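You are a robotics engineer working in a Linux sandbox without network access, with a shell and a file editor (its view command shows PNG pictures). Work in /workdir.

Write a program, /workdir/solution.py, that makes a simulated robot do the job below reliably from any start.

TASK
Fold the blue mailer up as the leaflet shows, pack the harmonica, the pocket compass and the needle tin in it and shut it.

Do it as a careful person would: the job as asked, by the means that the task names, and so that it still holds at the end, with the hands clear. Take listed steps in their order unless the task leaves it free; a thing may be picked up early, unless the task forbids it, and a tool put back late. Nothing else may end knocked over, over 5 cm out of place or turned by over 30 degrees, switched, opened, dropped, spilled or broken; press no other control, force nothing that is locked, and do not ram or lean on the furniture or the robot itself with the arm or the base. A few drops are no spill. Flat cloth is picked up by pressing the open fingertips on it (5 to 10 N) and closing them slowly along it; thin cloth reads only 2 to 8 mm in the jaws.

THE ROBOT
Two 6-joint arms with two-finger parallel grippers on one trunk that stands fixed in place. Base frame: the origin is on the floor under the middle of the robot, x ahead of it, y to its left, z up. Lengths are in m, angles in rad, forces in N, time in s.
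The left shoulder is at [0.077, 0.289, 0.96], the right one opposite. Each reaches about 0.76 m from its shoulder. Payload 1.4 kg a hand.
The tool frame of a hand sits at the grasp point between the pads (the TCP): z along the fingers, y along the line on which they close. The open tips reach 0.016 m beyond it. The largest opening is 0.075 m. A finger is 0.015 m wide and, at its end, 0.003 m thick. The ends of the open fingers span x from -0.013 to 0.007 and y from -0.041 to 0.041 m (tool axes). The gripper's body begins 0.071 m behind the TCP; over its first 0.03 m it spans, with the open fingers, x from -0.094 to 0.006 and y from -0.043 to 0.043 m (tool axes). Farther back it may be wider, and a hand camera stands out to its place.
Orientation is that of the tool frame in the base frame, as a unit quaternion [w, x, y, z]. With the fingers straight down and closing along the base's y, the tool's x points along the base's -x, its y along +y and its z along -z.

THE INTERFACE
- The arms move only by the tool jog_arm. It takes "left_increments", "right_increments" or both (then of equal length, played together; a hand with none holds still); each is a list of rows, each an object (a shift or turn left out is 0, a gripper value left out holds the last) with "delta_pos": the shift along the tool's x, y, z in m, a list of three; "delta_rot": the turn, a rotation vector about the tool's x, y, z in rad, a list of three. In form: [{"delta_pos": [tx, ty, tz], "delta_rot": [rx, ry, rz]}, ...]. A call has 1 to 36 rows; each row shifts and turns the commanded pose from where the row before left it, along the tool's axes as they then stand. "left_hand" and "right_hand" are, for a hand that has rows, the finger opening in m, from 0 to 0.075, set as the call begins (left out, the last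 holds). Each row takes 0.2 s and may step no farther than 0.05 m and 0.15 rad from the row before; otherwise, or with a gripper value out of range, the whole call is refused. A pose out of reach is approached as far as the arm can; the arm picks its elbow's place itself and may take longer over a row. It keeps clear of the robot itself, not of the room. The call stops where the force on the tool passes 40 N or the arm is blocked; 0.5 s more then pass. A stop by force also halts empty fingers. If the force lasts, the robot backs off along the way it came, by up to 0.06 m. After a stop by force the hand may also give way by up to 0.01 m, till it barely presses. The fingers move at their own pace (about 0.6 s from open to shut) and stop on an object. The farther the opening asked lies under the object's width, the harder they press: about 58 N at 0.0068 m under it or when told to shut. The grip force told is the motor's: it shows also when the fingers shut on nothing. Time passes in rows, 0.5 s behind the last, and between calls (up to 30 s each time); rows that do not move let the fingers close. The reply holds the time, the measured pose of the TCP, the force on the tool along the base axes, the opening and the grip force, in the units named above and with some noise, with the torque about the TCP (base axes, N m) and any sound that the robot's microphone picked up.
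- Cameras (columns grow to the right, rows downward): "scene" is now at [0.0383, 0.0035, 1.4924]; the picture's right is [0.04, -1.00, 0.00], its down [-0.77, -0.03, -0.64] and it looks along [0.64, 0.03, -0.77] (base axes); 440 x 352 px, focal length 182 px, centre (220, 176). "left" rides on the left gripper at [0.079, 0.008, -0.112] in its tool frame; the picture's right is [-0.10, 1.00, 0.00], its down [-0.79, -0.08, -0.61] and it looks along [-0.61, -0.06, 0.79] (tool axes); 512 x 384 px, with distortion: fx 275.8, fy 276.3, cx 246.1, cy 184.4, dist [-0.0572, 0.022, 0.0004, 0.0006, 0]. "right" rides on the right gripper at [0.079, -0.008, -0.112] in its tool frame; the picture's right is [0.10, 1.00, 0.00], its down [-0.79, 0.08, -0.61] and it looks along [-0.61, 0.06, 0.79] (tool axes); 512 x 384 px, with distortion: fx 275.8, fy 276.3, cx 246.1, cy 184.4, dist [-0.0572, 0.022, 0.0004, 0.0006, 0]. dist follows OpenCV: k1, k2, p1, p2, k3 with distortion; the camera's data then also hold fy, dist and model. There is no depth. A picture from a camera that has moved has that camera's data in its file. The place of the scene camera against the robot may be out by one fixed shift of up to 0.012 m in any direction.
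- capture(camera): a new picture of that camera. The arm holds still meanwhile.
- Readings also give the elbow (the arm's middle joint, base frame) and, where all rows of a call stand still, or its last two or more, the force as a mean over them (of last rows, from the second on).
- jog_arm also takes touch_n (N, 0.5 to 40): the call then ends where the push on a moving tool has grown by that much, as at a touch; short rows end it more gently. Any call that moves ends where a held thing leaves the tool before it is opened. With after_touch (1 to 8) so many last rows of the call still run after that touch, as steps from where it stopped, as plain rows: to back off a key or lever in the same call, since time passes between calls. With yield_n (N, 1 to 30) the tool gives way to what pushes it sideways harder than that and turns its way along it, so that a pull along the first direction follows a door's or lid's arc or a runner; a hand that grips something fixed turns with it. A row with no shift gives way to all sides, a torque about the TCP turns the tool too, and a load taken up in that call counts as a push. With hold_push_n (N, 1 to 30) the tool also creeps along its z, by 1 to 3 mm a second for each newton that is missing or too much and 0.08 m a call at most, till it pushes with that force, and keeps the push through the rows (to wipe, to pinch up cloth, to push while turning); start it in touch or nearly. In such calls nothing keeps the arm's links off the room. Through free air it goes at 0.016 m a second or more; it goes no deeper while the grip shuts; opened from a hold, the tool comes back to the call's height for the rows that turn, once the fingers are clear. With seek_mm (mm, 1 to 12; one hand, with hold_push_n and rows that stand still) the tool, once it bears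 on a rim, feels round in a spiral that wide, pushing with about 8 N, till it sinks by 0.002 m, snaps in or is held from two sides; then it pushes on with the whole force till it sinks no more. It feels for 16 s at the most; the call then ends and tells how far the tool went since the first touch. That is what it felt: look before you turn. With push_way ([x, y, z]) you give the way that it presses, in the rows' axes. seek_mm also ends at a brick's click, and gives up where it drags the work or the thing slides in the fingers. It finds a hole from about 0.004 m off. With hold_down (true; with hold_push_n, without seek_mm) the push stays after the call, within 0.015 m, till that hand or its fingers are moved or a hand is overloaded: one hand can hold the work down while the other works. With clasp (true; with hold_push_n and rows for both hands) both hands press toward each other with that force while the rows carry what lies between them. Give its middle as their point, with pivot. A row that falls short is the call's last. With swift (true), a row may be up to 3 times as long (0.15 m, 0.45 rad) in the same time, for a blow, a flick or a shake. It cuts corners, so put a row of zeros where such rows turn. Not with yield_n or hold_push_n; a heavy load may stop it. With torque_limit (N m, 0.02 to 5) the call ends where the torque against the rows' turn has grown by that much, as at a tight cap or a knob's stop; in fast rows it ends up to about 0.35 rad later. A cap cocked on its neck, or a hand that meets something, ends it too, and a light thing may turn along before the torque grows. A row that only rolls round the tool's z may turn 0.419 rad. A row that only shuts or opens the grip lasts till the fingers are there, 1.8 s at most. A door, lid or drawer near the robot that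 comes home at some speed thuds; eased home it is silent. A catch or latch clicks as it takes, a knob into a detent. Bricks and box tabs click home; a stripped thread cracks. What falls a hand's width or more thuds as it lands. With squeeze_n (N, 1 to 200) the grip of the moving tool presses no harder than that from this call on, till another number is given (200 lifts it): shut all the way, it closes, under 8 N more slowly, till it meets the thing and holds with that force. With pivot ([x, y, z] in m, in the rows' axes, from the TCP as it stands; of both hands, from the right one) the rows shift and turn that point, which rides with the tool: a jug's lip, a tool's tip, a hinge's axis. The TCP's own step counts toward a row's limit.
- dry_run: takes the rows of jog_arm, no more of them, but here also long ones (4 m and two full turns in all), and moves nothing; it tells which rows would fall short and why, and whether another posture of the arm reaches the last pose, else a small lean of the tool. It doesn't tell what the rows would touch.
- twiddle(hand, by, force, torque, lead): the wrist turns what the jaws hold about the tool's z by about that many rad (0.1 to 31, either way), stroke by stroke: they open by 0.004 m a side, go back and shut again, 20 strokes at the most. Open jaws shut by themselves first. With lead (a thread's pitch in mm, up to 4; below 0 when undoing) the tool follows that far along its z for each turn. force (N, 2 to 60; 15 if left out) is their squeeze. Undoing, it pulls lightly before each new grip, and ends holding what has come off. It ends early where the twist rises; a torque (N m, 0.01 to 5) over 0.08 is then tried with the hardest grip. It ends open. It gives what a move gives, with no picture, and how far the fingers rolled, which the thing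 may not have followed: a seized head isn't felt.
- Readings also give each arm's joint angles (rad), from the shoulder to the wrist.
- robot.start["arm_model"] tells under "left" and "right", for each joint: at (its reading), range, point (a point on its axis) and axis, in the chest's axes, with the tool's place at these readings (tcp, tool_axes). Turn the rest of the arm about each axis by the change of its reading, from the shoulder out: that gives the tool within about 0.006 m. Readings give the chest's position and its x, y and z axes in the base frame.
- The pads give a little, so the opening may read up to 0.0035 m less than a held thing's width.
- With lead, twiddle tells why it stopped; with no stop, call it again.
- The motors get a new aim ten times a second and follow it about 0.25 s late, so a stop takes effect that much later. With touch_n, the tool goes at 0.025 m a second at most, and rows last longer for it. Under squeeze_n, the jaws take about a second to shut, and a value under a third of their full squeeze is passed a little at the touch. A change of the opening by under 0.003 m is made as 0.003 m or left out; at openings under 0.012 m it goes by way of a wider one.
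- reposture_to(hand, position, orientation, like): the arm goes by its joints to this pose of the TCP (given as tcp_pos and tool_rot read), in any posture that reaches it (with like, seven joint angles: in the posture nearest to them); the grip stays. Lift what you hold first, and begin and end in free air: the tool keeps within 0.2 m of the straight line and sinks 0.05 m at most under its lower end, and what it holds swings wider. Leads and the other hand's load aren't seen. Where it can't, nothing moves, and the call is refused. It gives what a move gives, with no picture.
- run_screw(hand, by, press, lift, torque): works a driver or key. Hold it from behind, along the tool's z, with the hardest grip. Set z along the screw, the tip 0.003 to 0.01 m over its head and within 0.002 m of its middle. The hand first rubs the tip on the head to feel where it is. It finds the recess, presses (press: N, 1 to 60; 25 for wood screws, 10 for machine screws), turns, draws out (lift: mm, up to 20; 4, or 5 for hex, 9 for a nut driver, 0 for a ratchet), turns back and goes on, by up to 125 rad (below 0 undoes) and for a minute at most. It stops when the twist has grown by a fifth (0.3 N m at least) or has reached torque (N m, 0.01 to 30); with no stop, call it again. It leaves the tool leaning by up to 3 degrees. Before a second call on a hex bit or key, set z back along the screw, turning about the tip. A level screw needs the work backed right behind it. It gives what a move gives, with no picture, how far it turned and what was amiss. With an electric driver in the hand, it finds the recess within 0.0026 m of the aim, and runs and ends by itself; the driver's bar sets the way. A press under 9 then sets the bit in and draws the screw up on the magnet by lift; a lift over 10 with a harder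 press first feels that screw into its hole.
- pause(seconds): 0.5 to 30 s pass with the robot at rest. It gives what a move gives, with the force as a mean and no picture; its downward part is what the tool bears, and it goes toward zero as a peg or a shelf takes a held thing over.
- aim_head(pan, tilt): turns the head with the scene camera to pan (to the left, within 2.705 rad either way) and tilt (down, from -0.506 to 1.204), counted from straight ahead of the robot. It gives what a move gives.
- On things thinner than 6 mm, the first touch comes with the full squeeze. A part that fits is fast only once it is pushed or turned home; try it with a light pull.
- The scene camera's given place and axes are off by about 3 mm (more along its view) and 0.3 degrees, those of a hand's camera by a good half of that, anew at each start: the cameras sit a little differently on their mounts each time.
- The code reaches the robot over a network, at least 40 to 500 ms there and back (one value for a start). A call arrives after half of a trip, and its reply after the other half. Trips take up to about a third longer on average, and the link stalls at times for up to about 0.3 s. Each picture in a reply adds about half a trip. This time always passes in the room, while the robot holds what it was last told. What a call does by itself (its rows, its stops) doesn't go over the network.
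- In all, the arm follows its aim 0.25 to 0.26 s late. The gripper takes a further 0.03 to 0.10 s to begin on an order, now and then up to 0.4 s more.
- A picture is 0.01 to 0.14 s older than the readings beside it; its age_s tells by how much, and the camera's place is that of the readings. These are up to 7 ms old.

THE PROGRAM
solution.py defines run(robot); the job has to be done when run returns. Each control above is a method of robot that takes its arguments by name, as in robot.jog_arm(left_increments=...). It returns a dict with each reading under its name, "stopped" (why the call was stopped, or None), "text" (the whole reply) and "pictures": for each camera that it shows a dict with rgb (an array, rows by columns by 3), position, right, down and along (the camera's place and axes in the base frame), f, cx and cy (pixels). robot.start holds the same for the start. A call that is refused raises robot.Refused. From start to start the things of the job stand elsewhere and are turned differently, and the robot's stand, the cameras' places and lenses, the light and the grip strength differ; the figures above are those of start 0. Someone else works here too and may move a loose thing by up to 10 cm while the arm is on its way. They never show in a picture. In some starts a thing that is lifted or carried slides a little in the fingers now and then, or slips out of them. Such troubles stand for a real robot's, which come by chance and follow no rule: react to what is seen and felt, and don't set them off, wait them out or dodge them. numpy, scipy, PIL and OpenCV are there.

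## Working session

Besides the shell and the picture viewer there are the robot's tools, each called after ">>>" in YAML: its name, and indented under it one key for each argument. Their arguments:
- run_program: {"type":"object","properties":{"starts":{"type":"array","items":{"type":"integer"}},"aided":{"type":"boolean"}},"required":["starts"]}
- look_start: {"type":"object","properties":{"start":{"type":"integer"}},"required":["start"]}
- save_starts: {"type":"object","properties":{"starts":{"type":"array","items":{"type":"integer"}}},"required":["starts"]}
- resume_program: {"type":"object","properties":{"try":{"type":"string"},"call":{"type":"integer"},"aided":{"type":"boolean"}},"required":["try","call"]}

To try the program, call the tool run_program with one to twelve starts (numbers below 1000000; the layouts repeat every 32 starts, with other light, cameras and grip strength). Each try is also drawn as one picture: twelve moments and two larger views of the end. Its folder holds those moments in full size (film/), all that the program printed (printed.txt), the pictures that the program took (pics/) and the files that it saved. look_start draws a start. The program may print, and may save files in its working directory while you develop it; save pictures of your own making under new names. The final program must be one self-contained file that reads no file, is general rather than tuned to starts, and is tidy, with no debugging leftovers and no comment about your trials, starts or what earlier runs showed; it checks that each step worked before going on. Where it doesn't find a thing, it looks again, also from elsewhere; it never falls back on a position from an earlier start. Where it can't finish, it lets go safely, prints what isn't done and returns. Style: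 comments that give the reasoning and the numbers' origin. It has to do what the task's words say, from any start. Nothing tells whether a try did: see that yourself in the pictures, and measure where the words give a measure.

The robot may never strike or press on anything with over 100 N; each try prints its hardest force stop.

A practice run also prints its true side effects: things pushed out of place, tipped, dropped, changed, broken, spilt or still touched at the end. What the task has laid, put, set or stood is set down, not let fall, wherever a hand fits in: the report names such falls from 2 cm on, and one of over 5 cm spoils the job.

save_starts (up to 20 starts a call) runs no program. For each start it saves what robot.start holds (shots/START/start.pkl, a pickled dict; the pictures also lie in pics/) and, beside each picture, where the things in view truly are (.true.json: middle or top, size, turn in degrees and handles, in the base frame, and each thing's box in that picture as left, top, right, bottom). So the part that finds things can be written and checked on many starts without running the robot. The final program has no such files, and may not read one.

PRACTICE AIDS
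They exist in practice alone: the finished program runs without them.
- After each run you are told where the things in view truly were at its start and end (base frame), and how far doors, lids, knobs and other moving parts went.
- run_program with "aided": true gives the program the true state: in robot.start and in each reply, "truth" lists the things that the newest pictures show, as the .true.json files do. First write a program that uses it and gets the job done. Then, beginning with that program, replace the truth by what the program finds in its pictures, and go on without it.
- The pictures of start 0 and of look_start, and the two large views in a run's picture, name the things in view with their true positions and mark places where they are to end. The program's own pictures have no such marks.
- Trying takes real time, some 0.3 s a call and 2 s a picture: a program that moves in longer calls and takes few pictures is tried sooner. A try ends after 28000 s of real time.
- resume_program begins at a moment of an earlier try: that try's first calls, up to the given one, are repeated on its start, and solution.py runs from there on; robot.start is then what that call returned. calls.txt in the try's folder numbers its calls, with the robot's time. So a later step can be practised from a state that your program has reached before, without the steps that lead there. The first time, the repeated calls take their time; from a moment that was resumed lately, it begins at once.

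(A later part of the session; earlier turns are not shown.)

```bash
cd /workdir; cat dev/n_pack.py dev/o_place.py
```

```text
GRASP = (-1, 0, 10)    # the point of the pads that holds a thing (mm, tool axes) ...
GRASP_HEIGHT = 0.010   # ... this far above its underside, which leaves the fingertips 4 mm over the table


class Packer(Worker):
    """Finds, picks up and sets down the three things."""

    def find_things(self, things, views, tints):
        for thing in things:
            others = [other.pos for other in self.things if other.pos is not None and other is not thing]

            def allowed(places):
                return self.table.near_bare(places) & np.all([np.linalg.norm(places - p, axis=2) > 0.025 for p in others], 0)

            score, pos, yaw = thing.search(views, tints, np.array([0.5, 0.0]), (0.33, 0.69), 3 * MM, np.arange(-90, 90, 10), allowed)
            print('   found', thing.name, '%.2f' % score, pos * 1e3, yaw)
            thing.pos, thing.yaw = (pos, yaw) if score > 0.3 else (None, 0.0)

    def search_table(self, things):
        """Look the whole table over again for things that are not where they were."""
        self.aside(*self.arms)
        views = []
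        for arm in self.arms:
            views += self.look_over(arm)
            self.aside(arm)
        self.find_things(things, views, [tints_of(view, self.box) for view in views])

    def spot(self, arm, thing):
        """Look for the thing within 12 cm of where it was, then place it to a millimetre."""
        views = [self.look(arm)]
        tints = [tints_of(views[0], self.box)]
        _, pos, yaw = thing.search(views, tints, thing.pos, 0.12, 3 * MM, np.arange(-90, 90, 7.5), self.table.near_bare)
        score, pos, yaw = thing.search(views, tints, pos, 0.006, MM, yaw + np.arange(-9, 10, 1.5))
        SPOTTED(self, thing, views[0], score, pos, yaw)
        if score < 0.35:
            return False
        thing.pos, thing.yaw = pos, yaw
        if thing.round:
            thing.find_loop(views[0], tints[0])
        return True

    def fits(self, arm, pos, rot, opening, tree):
        """Whether the open hand can come down on a place, and lift off from it."""
        at = np.r_[pos, TABLE + GRASP_HEIGHT]
        postures = [arm.reaches(p, rot, GRASP) for p in (at, at + 0.04 * UP, at - 0.085 * rot[:, 2])]
        return all(postures) and self.gaps(tree, np.array([arm.balls(q[0], opening) for q in postures])).min() > 0.004

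    @staticmethod
    def opening_for(thing):
        return min(0.075, thing.width + 0.024)

    def grips(self, thing, tilts):
        """The ways to take a thing, best first: hand, the hand's turn on the table, and its pitch and lean."""
        tree, found = self.obstacles(thing, lowest=0.008), []
        for arm in self.arms:
            bearing, distance = self.bearing(arm, thing.pos)
            for yaw in bearing + np.arange(-90, 91, 15) if thing.round else thing.yaw + np.array([0, 180]):
                cost = abs(wrap(yaw - bearing)) / 90 + 6 * distance
                if thing.round:   # keep the loop from under the fingers, and at best toward the robot
                    loop = abs(wrap(thing.yaw - yaw))
                    cost += 3 * (abs(loop - 90) < 35) + 0.5 * (loop < 35)
                found += [(cost + 0.4 * rank, arm, yaw, tilt) for rank, tilt in enumerate(tilts)]
        for _, arm, yaw, (pitch, lean) in sorted(found, key=lambda grip: grip[0]):
            tilt = rot_x(lean) @ rot_y(-pitch) @ DOWN
            if self.fits(arm, thing.pos, rot_z(yaw) @ tilt, self.opening_for(thing), tree):
                yield arm, yaw, tilt

    def pick(self, thing, tilts):
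        """Take a thing and lift it by 3 cm. Returns the hand, its turn and its tilt, or None where no such grip fits."""
        body, hovering = self.body, None
        for _ in range(8):
            if thing.pos is None:
                self.search_table([thing])
                hovering = None
                continue
            grip = next(self.grips(thing, tilts), None)
            if grip is None:
                return None
            arm, yaw, tilt = grip
            rot, at = rot_z(yaw) @ tilt, np.r_[thing.pos, TABLE + GRASP_HEIGHT]
            hover = at - 0.085 * rot[:, 2]
            if hovering is not arm or np.linalg.norm(arm.pose(arm.q_aim, arm.tip)[0] - hover) > 0.02:
                self.aside(body.other(arm))
                self.travel(arm, hover, rot, GRASP, self.opening_for(thing))
                body.settle(arm, within=2 * MM, rounds=2)
                hovering = arm
                if not self.spot(arm, thing):
                    thing.pos = None
                continue
            hovering = None
            body.follow(Way(arm, GRASP).to(hover, rot).to(at - 0.025 * rot[:, 2], speed=0.015))
            body.settle(arm, within=1.5 * MM)
            body.follow(Way(arm, GRASP).to(at, speed=0.006))
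            body.settle(arm, within=1.5 * MM, rounds=2)
            if arm.lag()[2] > -0.006:   # else a finger has come down on the thing
                body.rest(arm, rows=5, opening=0, squeeze_n=25)
                body.follow(Way(arm, GRASP).by(0.03 * UP * self.holds(arm, thing), speed=0.008))
            print('   pick', thing.name, arm.hand, 'gap %.1f' % (arm.gap * 1e3))
            if self.holds(arm, thing):
                arm.load = np.c_[(thing.cloud()[::2] - 0.005 * UP - at) @ rot + np.array(GRASP) * MM, np.full(len(thing.cloud()[::2]), 0.008)]
                thing.pos, thing.yaw = None, thing.yaw - yaw
                return grip
            self.let_go(arm, self.opening_for(thing))
        raise Trouble('the %s could not be picked up' % thing.name)

    @staticmethod
    def holds(arm, thing):
        return -0.004 < arm.gap - thing.width < 0.007

    def offset(self, arm, thing):
        """How far ahead of the pads' middle the held thing sits, as seen over bare wood."""
        self.body.settle(arm, within=3 * MM, rounds=1)
        view, (pos, rot) = self.look(arm), arm.pose(tip=np.array(GRASP) * MM)
        ahead = cross(rot[:, 1], UP)
        yaw = np.arctan2(ahead[1], ahead[0]) / DEG
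        score, seen, _ = thing.search([view], [tints_of(view, Mailer(-9, 0, 0))], pos[:2], 0.02, MM, [yaw], floor=pos[2] - GRASP_HEIGHT)
        print('   in hand %.2f' % score, (seen - pos[:2]) @ rot_z(yaw)[:2, :2] * 1e3)
        return (seen - pos[:2]) @ unit(ahead[:2]) if score > 0.35 else 0.0

    def set_down(self, arm, thing, at, rot, opening):
        """Lower the held thing the last bit and open the fingers; False where it has left them before."""
        body = self.body
        body.follow(Way(arm, GRASP).to(at + 0.008 * UP, rot, speed=0.008))
        body.settle(arm, within=1.5 * MM, rounds=2)
        body.follow(Way(arm, GRASP).to(at, speed=0.004))
        held, arm.load = self.holds(arm, thing), Arm.load
        body.rest(arm, rows=3, opening=opening, squeeze_n=200)
        return held

    def park(self, thing, keep_out):
        """Move a thing to the nearest place that keeps off these points and where the hand can take it again."""
        tilts = [(22, 0), (10, 0), (0, 0), (32, 0), (10, 10), (10, -10), (42, 0), (10, 20), (10, -20)]
        grip = self.pick(thing, tilts)
        if grip is None:
            return self.rake(thing)
        arm, _, tilt = grip
        here, table = arm.pose()[0][:2], self.table
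        taken = table.distance(np.vstack([keep_out] + [other.cloud()[:, :2] for other in self.things if other.pos is not None]))
        places, tree, load, arm.load = table.places[::2, ::2].reshape(-1, 2), self.obstacles(lowest=0.008), arm.load, Arm.load
        reach = np.linalg.norm(places - arm.chain.point[0, :2], axis=1)
        places = places[(reach < 0.53) & (reach > 0.25) & (table.room(places) > 0.06) & (taken[table.cell(places)] > thing.width / 2 + 0.015)]
        for pos in places[np.argsort(np.linalg.norm(places - here, axis=1) - 2 * np.minimum(taken[table.cell(places)], 0.06))]:
            yaw = self.bearing(arm, pos)[0]
            discs = thing.balls(pos, yaw)
            if ((taken[table.cell(discs)] > discs[:, 2] + 0.012) & (discs[:, 0] - discs[:, 2] > table.edge + 0.015)).all() and \
                    all(self.fits(arm, pos, rot_z(yaw) @ t, self.opening_for(thing), tree) for t in (tilt, rot_y(-22) @ DOWN)):
                break
        else:
            pos, yaw = here, grip[1]
        print('   park', thing.name, here * 1e3, pos * 1e3)
        arm.load, rot, at = load, rot_z(yaw) @ tilt, np.r_[pos, TABLE + GRASP_HEIGHT]
        self.travel(arm, at + 0.03 * UP, rot, GRASP)
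        held = self.set_down(arm, thing, at, rot, self.opening_for(thing))
        self.body.follow(Way(arm, GRASP).by(-0.085 * rot[:, 2], speed=0.015))
        thing.pos, thing.yaw = pos, thing.yaw + yaw
        if not (held and self.spot(arm, thing)):
            self.search_table([thing])

    def rake(self, thing):
        raise Trouble('the %s is out of reach' % thing.name)

    def in_box(self, arm, thing, u, v, spin):
        """Whether something that isn't blue lies at this place in the mailer."""
        view = self.look(arm)
        spots = np.mgrid[-0.7:0.7:9j, -0.7:0.7:5j].reshape(2, -1).T * (thing.length, thing.width) / MM / 2
        pixels = view.project(self.box.point(np.c_[spots @ rot_z(spin)[:2, :2].T + (u, v), np.full(len(spots), 19)]))
        blue, hidden = (map_coordinates(image, pixels.T[::-1], order=0) for image in (view.blueness, view.hidden))
        print('   in box', thing.name, (blue[hidden == 0] < 0.1).mean(), (hidden == 0).sum())
        return (blue[hidden == 0] < 0.1).sum() > 0.4 * (hidden == 0).sum()

    def pack(self, thing, u, v, pitch, lean=0.0):
        """Lay a thing at (u, v) on the mailer's floor: lengthwise from front to back, or with a lean across the back."""
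        body = self.body
        for _ in range(5):
            grip = self.pick(thing, [(pitch, 0), (pitch - 7, 0), (pitch + 7, 0)])
            if grip is None:
                self.park(thing, self.box.cloud()[:, :2])
                continue
            arm, _, tilt = grip
            ahead = self.offset(arm, thing)
            spin = -90 * arm.side if lean else 0
            box = self.box
            rot = rot_z(box.yaw) @ rot_y(-lean) @ rot_z(spin) @ tilt
            at = box.point((u, v, CARD + 11 + lean / 6)) - ahead * box.way(rot_z(spin)[:, 0])
            self.travel(arm, at + box.way((-0.025, 0, 0.11)), rot, GRASP)
            body.follow(Way(arm, GRASP).to(at + 0.066 * UP, speed=0.012))
            body.settle(arm, within=1.5 * MM)
            self.set_down(arm, thing, at, rot, thing.width + 0.009)
            body.follow(Way(arm, GRASP).by(box.way((-0.003, 0, 0.03)), speed=0.008).by(box.way((-0.022, 0, 0.08)), speed=0.012))
            self.travel(arm, box.point((-45, v, 135)), self.hand(arm, 0, -5), opening=0.075)
            if self.in_box(arm, thing, u, v, spin):
                return
        raise Trouble('the %s is not in the mailer' % thing.name)


FRONT, BACK, LID, TUCK = 'front wall', 'back wall', 'lid', 'tuck flap'
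PIVOT = np.array([40.0, 0, 0])   # the flat blank fits in a circle of 237 mm about this point


class Placer(Packer):
    """Makes room on the table and slides the flat blank to where both hands can work on it."""

    def take_stock(self):
        views = self.survey()
        tints = [tints_of(view, self.box) for view in views]
        self.table = table = Table(views, tints, self.box)
        self.find_things(self.things, views, tints)
        for _ in range(2):
            lost = [thing for thing in self.things if thing.pos is None]
            if lost:
                self.search_table(lost)
        for thing in self.things:
            if thing.pos is None:
                raise Trouble('the %s is nowhere to be seen' % thing.name)
        table.take_out(self.things)
        self.choose_places()

    def choose_places(self):
        """The work is done near x = 0.42, where both arms reach best, and midway between the wall and the kit."""
        table = self.table
        strip = table.places[table.bare & (np.abs(table.places[..., 0] - 0.48) < 0.06)][:, 1]
        y = np.clip(np.percentile(strip, (2, 98)).mean() - 0.03, -0.06, 0.05)
        x = max(0.42, table.edge + 0.10)
        while table.room((x, min(y, 0) + 0.04)) < 0.252 and x > table.edge + 0.07:
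            x -= 0.005
        self.crosswise = x, min(y, 0), 90.0                      # the lid to the left
        self.lengthwise = max(0.42, table.edge + 0.10), y, 0.0   # the lid away from the robot
        print('   edge %.3f' % table.edge, 'C %.3f %.3f' % (x, y), 'span', np.percentile(strip, (2, 98)) * 1e3)

    def stroke(self, box):
        """The next stroke toward the crosswise place, in five stages: of those that keep the blank 12 mm from the
        leaflet, the one that leaves the least to do."""
        shift = (Mailer(*self.crosswise).point(PIVOT) - box.point(PIVOT))[:2]
        spin = wrap(self.crosswise[2] - box.yaw)
        if np.linalg.norm(shift) < 0.012 and abs(spin) < 4:
            return []
        shares = [(a / np.ceil(np.linalg.norm(shift) / 0.14), b / np.ceil(abs(spin) / 55 + 1e-9)) for b in (1, 0.5, 0) for a in (1, 0.5)]
        for a, b in shares:
            stages = [Mailer(*(box.point(PIVOT)[:2] + s * a * shift - rot_z(yaw)[:2] @ PIVOT * MM), yaw)
                      for s in np.linspace(0, 1, 5) for yaw in [box.yaw + s * b * spin]]
            rooms = [self.table.room(stage.cloud()).min() for stage in stages]
            if min(rooms) >= min(0.012, rooms[0]):
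                break
        return stages

    def clear_table(self):
        """Move the things that lie where the blank will pass, or where the hands will work close over the table."""
        clouds, stages = [], [self.box]
        while stages and len(clouds) < 40:
            clouds += [stage.cloud() for stage in stages]
            stages = self.stroke(stages[-1])
        places = self.table.places.reshape(-1, 2)
        work = np.zeros(len(places), bool)
        for (x, y, _), right, left in ((self.crosswise, -0.3, 0.4), (self.lengthwise, -0.35, 0.35)):
            ahead, beside = (places - (x, y)).T
            work |= (np.hypot(ahead, beside) < 0.235) | ((ahead > -0.06) & (ahead < 0.10) & (beside > right) & (beside < left))
        keep_out = np.vstack([cloud[:, :2] for cloud in clouds] + [places[work]])
        distance = self.table.distance(keep_out)
        for _ in range(8):
            for thing in self.things:
                if thing.pos is None or distance[self.table.cell(thing.cloud())].min() < 0.01:
                    self.park(thing, keep_out)
                    break
            else:
                return

    def slide(self, stages):
        """A fingertip of each hand presses on the blank with 7 N, and both carry it through the stages."""
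        body, tip, paths = self.body, (4, 0, 14), {}
        spots = np.array([(u, v, CARD) for u in range(-100, 251, 10) for v in range(-200, 201, 10)
                          if abs(v) <= (200 if abs(u) <= 30 else 110 if abs(u) <= 80 else 60)])
        tracks = np.array([stage.point(spots) for stage in stages])
        for arm in self.arms:
            cost = np.linalg.norm(tracks[..., :2] - (0.40, self.crosswise[1] + 0.02 + 0.17 * arm.side), axis=2).max(0)
            cost += 5 * np.maximum(self.table.edge + 0.025 - tracks[..., 0].min(0), 0)
            paths[arm] = path = tracks[:, cost.argmin()]
            self.travel(arm, path[0] + 0.05 * UP, self.outreach(arm, path[0]), tip, 0)
        body.settle(*self.arms, within=3 * MM, rounds=1)
        self.measure(None, *self.arms)
        if np.linalg.norm(self.box.point(spots) - tracks[0], axis=1).max() > 0.012:
            return
        body.follow(*(Way(arm, tip).to(path[0] + 0.008 * UP, speed=0.012).to(path[0], speed=0.004).to(push=-7 * UP, rows=2)
                      for arm, path in paths.items()))
        ways = [Way(arm, tip) for arm in paths]
        rows = int(max(np.linalg.norm(path[1] - path[0]) for path in paths.values()) / 0.008) + 1
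        for way, path in zip(ways, paths.values()):
            way.to(push=-7 * UP + 4 * unit(path[1] - path[0]), rows=2)   # 4 N is about what the blank drags with
            for before, point in zip(path, path[1:]):
                way.to(point, self.outreach(way.arm, point), push=-7 * UP + 4 * unit(point - before), rows=rows)
        body.follow(*ways)
        body.follow(*(Way(arm, tip).by(-arm.lag()[:3] * (1, 1, 0), push=-7 * UP, rows=2).to(push=np.zeros(3), rows=2)
                      .by(0.06 * UP, speed=0.012) for arm in self.arms))
        self.box = stages[-1]
        self.measure(None, *self.arms, shift=0.02)

    def place_blank(self):
        for _ in range(12):
            stages = self.stroke(self.box)
            if not stages:
                self.box = self.box.moved(self.box.x, self.box.y, wrap(self.box.yaw))
                return
            self.slide(stages)
        raise Trouble('the blank does not slide into place')
```

```bash
cd /workdir; cat dev/p_fold.py
```

```text
class Folder(Placer):
    """The hands' moves on the mailer. Card springs back by over a third of a bend, so each crease is bent to about
    145 degrees and held there to stay near 90."""

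    def approach(self, arm, aim, tip, opening, loose=()):
        """Hover at the pose that aim() gives and measure the mailer from there, until the two agree."""
        for _ in range(3):
            pos, rot = aim()
            self.travel(arm, pos, rot, tip, opening)
            self.body.settle(arm, within=3 * MM, rounds=1)
            self.measure(None, *self.arms, loose=loose)
            if np.linalg.norm(aim()[0] - pos) < 0.015:
                break

    # ---- holding the mailer

    def hold(self, arm, spot, panel='floor', lean=35, pitch=10, force=21, brace=5, via=(0, 0, 0.07)):
        """Press the shut fingers on a panel that lies on the table, braced against the other hand's push."""
        body, tip = self.body, (5, 3 * arm.side, 14)
        self.approach(arm, lambda: (self.box.point((*spot, CARD), panel) + self.box.way(via), self.hand(arm, lean, pitch)), tip, 0)
        point = self.box.point((*spot, CARD), panel)
        body.follow(Way(arm, tip).to(point + 0.012 * UP, self.hand(arm, lean, pitch), speed=0.02))
        body.settle(arm, within=2 * MM, rounds=2)
        body.follow(Way(arm, tip).to(point, speed=0.005).to(push=-force * UP - brace * arm.side * self.hand(arm)[:, 1], rows=4))

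    def unhold(self, arm, via=(0, 0, 0.08)):
        self.body.follow(Way(arm, arm.tip / MM).by(-arm.lag()[:3] * (1, 1, 0), push=np.zeros(6), rows=3).by(self.box.way(via), speed=0.015))

    def pinch(self, arm, name, grip, opening=0.036):
        """Take a panel by its faces, coming in along the fingers; the jaws set it square. grip(mailer) gives the pose."""
        def square():
            return self.box.folded({name: 90} if name in CREASES else {})

        def hover():
            pos, rot = grip(square())
            return pos - 0.075 * rot[:, 2], rot

        self.approach(arm, hover, TIP, opening)
        self.box = square()
        pos, rot = grip(self.box)
        self.body.follow(Way(arm, TIP).to(pos - 0.06 * rot[:, 2], rot, speed=0.012))
        self.body.settle(arm, within=2 * MM, rounds=2)
        self.body.follow(Way(arm, TIP).to(pos, speed=0.012))
        self.close_on(arm, name)

    def close_on(self, arm, name):
        """Shut gently, in two steps, and note where the hand sits on the panel."""
        thickness = 9 * MM if name == 'floor' else CARD * MM
        self.body.settle(arm, within=1.5 * MM, rounds=2)
        self.body.rest(arm, opening=thickness + 0.006)
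        self.body.rest(arm, rows=3, opening=0)
        print('   pinch', name, arm.hand, '%.1f' % (arm.gap * 1e3))
        if not -0.002 < arm.gap - thickness < 0.002:
            raise Trouble('the %s hand has missed the %s' % (arm.hand, name))
        pos, rot = arm.pose(arm.q_aim, np.array(TIP) * MM)
        self.held = name, self.box.local(pos, name), self.box.frame(name)[0].T @ rot

    def pinch_front(self, arm):
        """Take the standing front wall from above, the hand leaning away along it."""
        tilt = rot_x(-30 * arm.side) @ rot_z(-90 * arm.side) @ DOWN
        self.pinch(arm, FRONT, lambda box: (box.point((-90, 45 * arm.side, CARD / 2), FRONT), rot_z(box.yaw) @ tilt))

    def pinch_side(self, arm):
        self.pinch(arm, 'floor', lambda box: (box.point((-5, 85 * arm.side, 32)), self.hand(arm, 0, 28)), 0.04)

    def pinch_ear(self, arm):
        """Take the folded back ear from above and bear down on it, which sets the back wall upright."""
        name = arm.hand + ' back ear'

        def grip(box):
            rot = box.frame(name)[0] @ box.folded({BACK: 90}).frame(name)[0].T @ self.hand(arm, 0, 40)
            return box.point((82, 115 * arm.side, CARD / 2), name), rot

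        self.pinch(arm, name, grip)
        self.carry(arm, self.box.sweep([BACK], [self.box.folds[BACK]], [90.1], step=4))

    def carry(self, arm, states):
        """Take the pinched panel through these states of the mailer."""
        (name, spot, rot), way = self.held, Way(arm, TIP)
        for box in states:
            way.to(box.point(spot, name), box.frame(name)[0] @ rot, push=np.zeros(6))
        self.body.follow(way)
        self.box = states[-1]

    def move_to(self, arm, place):
        start, end = self.box.state()[:3], np.array(place)
        count = int(max(abs(end - start)[2] / 3, np.linalg.norm((end - start)[:2]) / 0.01)) + 2
        self.carry(arm, [self.box.moved(*at) for at in np.linspace(start, end, count)])
        self.body.settle(arm, within=1.5 * MM, rounds=3)

    def press_down(self, arm):
        self.body.follow(Way(arm, TIP).to(push=-12 * UP, rows=3))

    def roll_box(self, arm, angle):
        """Tip the pinched mailer about the edge of its floor on the holder's side."""
        name, spot, rot = self.held
        edge, spin = self.box.point((0, 88 * arm.side, 0)), turn(self.box.way((1, 0, 0)), -angle * arm.side * DEG)
        pos, rot = edge + spin @ (self.box.point(spot, name) - edge), spin @ self.box.frame(name)[0] @ rot
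        self.body.follow(Way(arm, TIP).to(push=np.zeros(6), rows=2).to(pos + angle * MM * UP, rot, rows=4))
        self.body.settle(arm, within=1.5 * MM, rounds=2)

    # ---- bending creases

    def lift(self, arm, name, spot, moment, end_on=12.0):
        """Start a flat flap: a pad presses end-on against its cut edge and carries it up to 44 degrees by friction.
        The first 21 degrees of a bend are elastic; the crease's moment (N m) grows over them."""
        body, panel, gap = self.body, PANELS[name], 30
        tip, spot = (1, gap / 2 * arm.side, 14), np.array([*spot, 0.0])
        radius = (spot - panel.hinge) @ panel.outward * MM
        self.approach(arm, lambda: (self.box.point(spot + 10 * panel.outward, name) + 0.06 * UP, self.hand(arm, 8)), tip, gap * MM)
        box, rot = self.box, self.hand(arm, 8)
        start, outward = box.point(spot, name), box.way(panel.outward, name)
        body.follow(Way(arm, tip).to(start + 0.007 * (outward + UP), rot, speed=0.015))
        body.settle(arm, within=2 * MM, rounds=2)
        body.follow(Way(arm, tip).to(start + 0.005 * outward, push=-3 * UP, speed=0.004).to(start, push=-3 * UP - 5 * outward, rows=3)
                    .to(push=-3 * UP - end_on * outward, rows=3).to(push=-end_on * outward, rows=2))

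        def station(fold, share):
            bent = box.folded({name: fold})
            along, normal = bent.way(panel.outward, name), bent.way(UP, name)
            return bent.point(spot, name), rot, normal * share * moment / radius - end_on * along, [normal]

        finger, rest = Finger(arm, tip, [7]), box.folds[name]
        if self.steer({finger: [station(fold, min(1, (fold - rest) / 21)) for fold in np.arange(rest + 2, 45, 2)]}, 3, astray=0.022):
            self.steer({finger: [station(44 - 21 * s, 1 - s) for s in np.linspace(0.2, 1, 5)]}, 5)
        self.box = box.folded({name: 12})
        body.follow(Way(arm, tip).to(push=np.zeros(3), rows=3).by(0.025 * self.box.way(panel.outward, name), speed=0.01).by(0.04 * UP, speed=0.02))

    def tilt_up(self, arm, name, spot, angle, pitch=8, seconds=0, holder=None):
        """Slide one finger's pad under a flap's edge and raise it. Where the flap lies flat, the hand that holds the
        mailer tips it for that moment."""
        body, gap, panel = self.body, 40, PANELS[name]
        tip = (3, gap / 2 * arm.side, 16)

        def under(out):
            point = self.box.point((*spot, 0), name) + out * self.box.way(panel.outward)
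            return np.r_[point[:2], TABLE + 0.006 if holder else max(TABLE + 0.004, point[2] - 0.008)]

        self.approach(arm, lambda: (under(0.04) + 0.05 * UP, self.hand(arm, 53, pitch)), tip, gap * MM)
        box, outward = self.box, self.box.way(panel.outward)
        if holder:
            self.roll_box(holder, 5)
        body.follow(Way(arm, tip).to(under(0.033), self.hand(arm, 53, pitch), speed=0.012))
        body.settle(arm, within=1.5 * MM, rounds=2)
        body.follow(Way(arm, tip).to(under(0.008), speed=0.005))
        if holder:
            self.roll_box(holder, 0)
            self.press_down(holder)

        def station(fold):
            bent = box.folded({name: fold})
            normal, along = bent.way(UP, name), bent.way(panel.outward, name)
            return bent.point((*spot, 0), name), self.hand(arm, np.interp(fold, (0, 120), (53, 38)), pitch), 3 * normal, [normal, along]

        self.bend(Finger(arm, tip, (9, 2.5)), station, box.folds[name], angle, seconds, 0.65 * angle)
        body.follow(Way(arm, tip).to(station(0.4 * angle)[0] + 0.01 * outward, push=np.zeros(6), speed=0.008).by(0.035 * outward, speed=0.01))
        self.box = box.folded({name: 0.6 * (angle - 9)})

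    def bend(self, finger, station, first, angle, seconds, back_to):
        """Push a flap to an angle, hold it, and go back with it so that it doesn't snap."""
        self.steer({finger: [station(fold) for fold in np.r_[np.arange(first, angle, 5), [angle] * 6]]})
        if seconds:
            self.robot.pause(seconds=seconds)
        self.steer({finger: [station(fold) for fold in np.arange(angle, back_to, -6)]})

    def scoop(self, arm, name, spot, pitch=22, opening=0.026):
        """Take a low flap by its faces: the lower finger goes under its edge and lifts it into line with the jaws."""
        body, panel = self.body, PANELS[name]

        def under(out):
            raised = self.box.folded({name: max(self.box.folds[name], 36)})
            along, normal = -raised.way(panel.outward, name), raised.way(UP, name)
            across = cross(normal, along)
            rot = np.array([across, normal, along]).T * (np.array([1, 1, 1]) if across[0] < 0 else np.array([-1, -1, 1]))
            point = self.box.point((*spot, 0), name) + out * self.box.way(panel.outward, panel.parent)
            point[2] = max(TABLE + 0.007, point[2] - 0.008)
            return point + opening / 2 * normal, rot @ rot_y(-pitch)

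        self.approach(arm, lambda: (under(0.046)[0] + 0.05 * UP, under(0)[1]), TIP, opening)
        body.follow(Way(arm, TIP).to(*under(0.036), speed=0.012))
        body.settle(arm, within=2 * MM, rounds=2)
        body.follow(Way(arm, TIP).to(under(0.006)[0], speed=0.006))
        self.box = self.box.folded({name: max(self.box.folds[name], 36)})
        body.follow(Way(arm, TIP).to(self.box.point((*spot, CARD / 2), name), speed=0.005))
        self.close_on(arm, name)

    def raise_lid(self, arm):
        """Lift the back wall by the far end of the lid; a light pull along the lid keeps the creases between straight."""
        self.scoop(arm, TUCK, (253, 0))
        box, (_, spot, rot), chain = self.box, self.held, (BACK, LID, TUCK)

        def station(bent, pull):
            return (bent.point(spot, TUCK), bent.frame(TUCK)[0] @ rot, bent.way((pull, 0, 0), LID),
                    [bent.way(UP, LID), np.r_[0, 0, 0, bent.way((0, 1, 0))]])

        finger, start = Finger(arm, TIP, (10, 0.6)), [box.folds[name] for name in chain]
        self.steer({finger: [station(bent, 1) for bent in box.sweep(chain, start, (start[0] + 15, 8, 14), (80, 8, 7), step=4)]})
        self.robot.pause(seconds=5)
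        self.steer({finger: [station(bent, 0) for bent in box.sweep(chain, (80, 8, 7), (45, 2, 17), step=4)]})
        self.let_go(arm)
        self.box = box.folded({BACK: 40, LID: 0, TUCK: 17})

    def push_back_wall(self, arm):
        """Reach in under the raised lid, and push the back wall over with the shut fingertips."""
        body, tip, spot = self.body, (3, -2 * arm.side, 16), (99.5, 0, 0)

        def station(fold):
            bent = self.box.folded({BACK: fold})
            normal, along = bent.way(UP, BACK), bent.way((1, 0, 0), BACK)
            return (bent.point(spot, BACK), self.hand(arm, np.interp(fold, (70, 120), (56, 35)), 10),
                    normal * np.clip((fold - self.box.folds[BACK]) / 4, 0, 4), [normal, along])

        def ahead(out, up=0.0):
            pos, rot = station(max(17, self.box.folds[BACK] - 25))[:2]
            return pos + self.box.way((out, 0, up)), rot

        far = np.interp(self.box.folds[BACK], (40, 80), (0.17, 0.05))
        self.approach(arm, lambda: ahead(far + 0.03, 0.02), tip, 0, loose=[BACK])
        body.follow(Way(arm, tip).to(*ahead(far, 0.008), speed=0.012))
        body.settle(arm, within=2 * MM, rounds=2)
        body.follow(Way(arm, tip).to(*ahead(0), speed=0.008))
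        self.bend(Finger(arm, tip, (9, 2.5)), station, max(20, self.box.folds[BACK] - 20), 148, 15, 95)
        body.follow(Way(arm, tip).to(station(70)[0] + self.box.way((0.03, 0, 0)), push=np.zeros(6), speed=0.008))
        self.box = self.box.folded({BACK: 84})

    def push_flap(self, arm, name):
        """Bend an ear or a wing of the lid in with the shut fingertips."""
        body, tip, panel = self.body, (1, 0, 11), PANELS[name]
        u, v, angle, pitch, force = {FRONT: (-72, 123, 140, 15, 1.0), BACK: (72, 123, 138, 24, 1.0), LID: (172, 119, 145, 27, 1.3)}[panel.parent]

        def station(fold):
            bent = self.box.folded({name: fold})
            normal = bent.way(UP, name)
            return (bent.point((u, v * arm.side, -4), name), self.hand(arm, 52, np.interp(fold, (90, 140), (27, pitch))),
                    normal * np.clip(fold / 12, 0, force), [normal, bent.way(panel.outward, name)])

        def beside(fold, out, up):
            pos, rot = station(fold)[:2]
            return pos + self.box.way((0, out * arm.side, up)), rot

        first = self.box.folds[name] - 20
        self.approach(arm, lambda: beside(first, 0.045, 0.035), tip, 0)
        body.follow(Way(arm, tip).to(*beside(first, 0, 0), speed=0.012))
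        body.settle(arm, within=2 * MM, rounds=2)
        self.bend(Finger(arm, tip, (5, 2.5)), station, first + 6, angle, 12, 75)
        body.follow(Way(arm, tip).to(station(60)[0], push=np.zeros(6), speed=0.008).to(beside(60, 0.05, 0.03)[0], speed=0.012))
        self.box = self.box.folded({name: 84})

    def roll_in(self, arm):
        """One finger sweeps the side over its ears and down inside; then both squeeze it double and slide it down
        until its tabs click into the floor. Tells whether they did."""
        body, side, gap = self.body, arm.side, 50
        tip = (2, -side * gap / 2, 15)

        def station(v, w, lean, force, slope):
            normal, along = (self.box.way((0, side * np.sin(a * DEG), -np.cos(a * DEG))) for a in (slope, slope - 90))
            return self.box.point((-5, side * v, w)), self.hand(arm, lean, 28), force * normal, [normal, along]

        # The path (v, w, lean, slope of the card) follows the inner wall's end as it swings in, 108 mm from the crease.
        keys = [(88.3 + 108 * np.cos(a * DEG), 108 * np.sin(a * DEG), 52, 1.5 * min(1, (a - 30) / 40), a - 180) for a in range(30, 91, 5)]
        path = np.array([(88, 108, 52, 3, -90), (70, 102, 50, 3, -68), (55, 91, 45, 3, -45), (47, 78, 34, 3, -22),
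                         (44.7, 66, 25, 3, 0), (42, 50, 15, 3, 20), (40.5, 35, 6, 3, 35)])
        keys += list(np.linspace(path[:-1], path[1:], 5, axis=1)[:, 1:].reshape(-1, 5))
        self.approach(arm, lambda: (station(*keys[0])[0] + self.box.way((0, 0.04 * side, 0.01)), station(*keys[0])[1]), tip, gap * MM,
                      loose=[arm.hand + ' outer wall'])
        box, stations = self.box, [station(*key) for key in keys]
        body.follow(Way(arm, tip).to(*stations[0][:2], speed=0.01))
        body.settle(arm, within=2 * MM, rounds=2)
        self.steer({Finger(arm, tip, (9, 2.5)): stations + stations[-1:] * 4})
        tip, rot = (2, 0, 15), self.hand(arm, 0, 28)
        body.follow(Way(arm, tip).to(box.point((-5, side * 72, 33)), rot, push=-2 * UP, rows=3), openings={arm: 0.036})
        body.follow(Way(arm, tip).to(box.point((-5, side * 82, 32)), rot, push=-1 * UP, rows=3), openings={arm: 0.022})
        body.heard = ''
        body.rest(arm, rows=3, opening=0)
        body.follow(Way(arm, tip).to(push=-15 * UP, rows=3))
        top = arm.pose()[0][2]
        for squeeze in (10, 7, 4, 2):
            body.rest(arm, rows=3, opening=0, squeeze_n=squeeze)
            print('   seat', squeeze, '%.1f' % ((top - arm.pose()[0][2]) * 1e3), '%.1f' % (arm.gap * 1e3), body.heard)
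            if top - arm.pose()[0][2] > 0.008:
                break
        self.let_go(arm, back=0.09)
        self.box = box.folded({arm.hand + name: 90 for name in (' outer wall', ' wall top', ' inner wall')})
        return 'click' in body.heard
```

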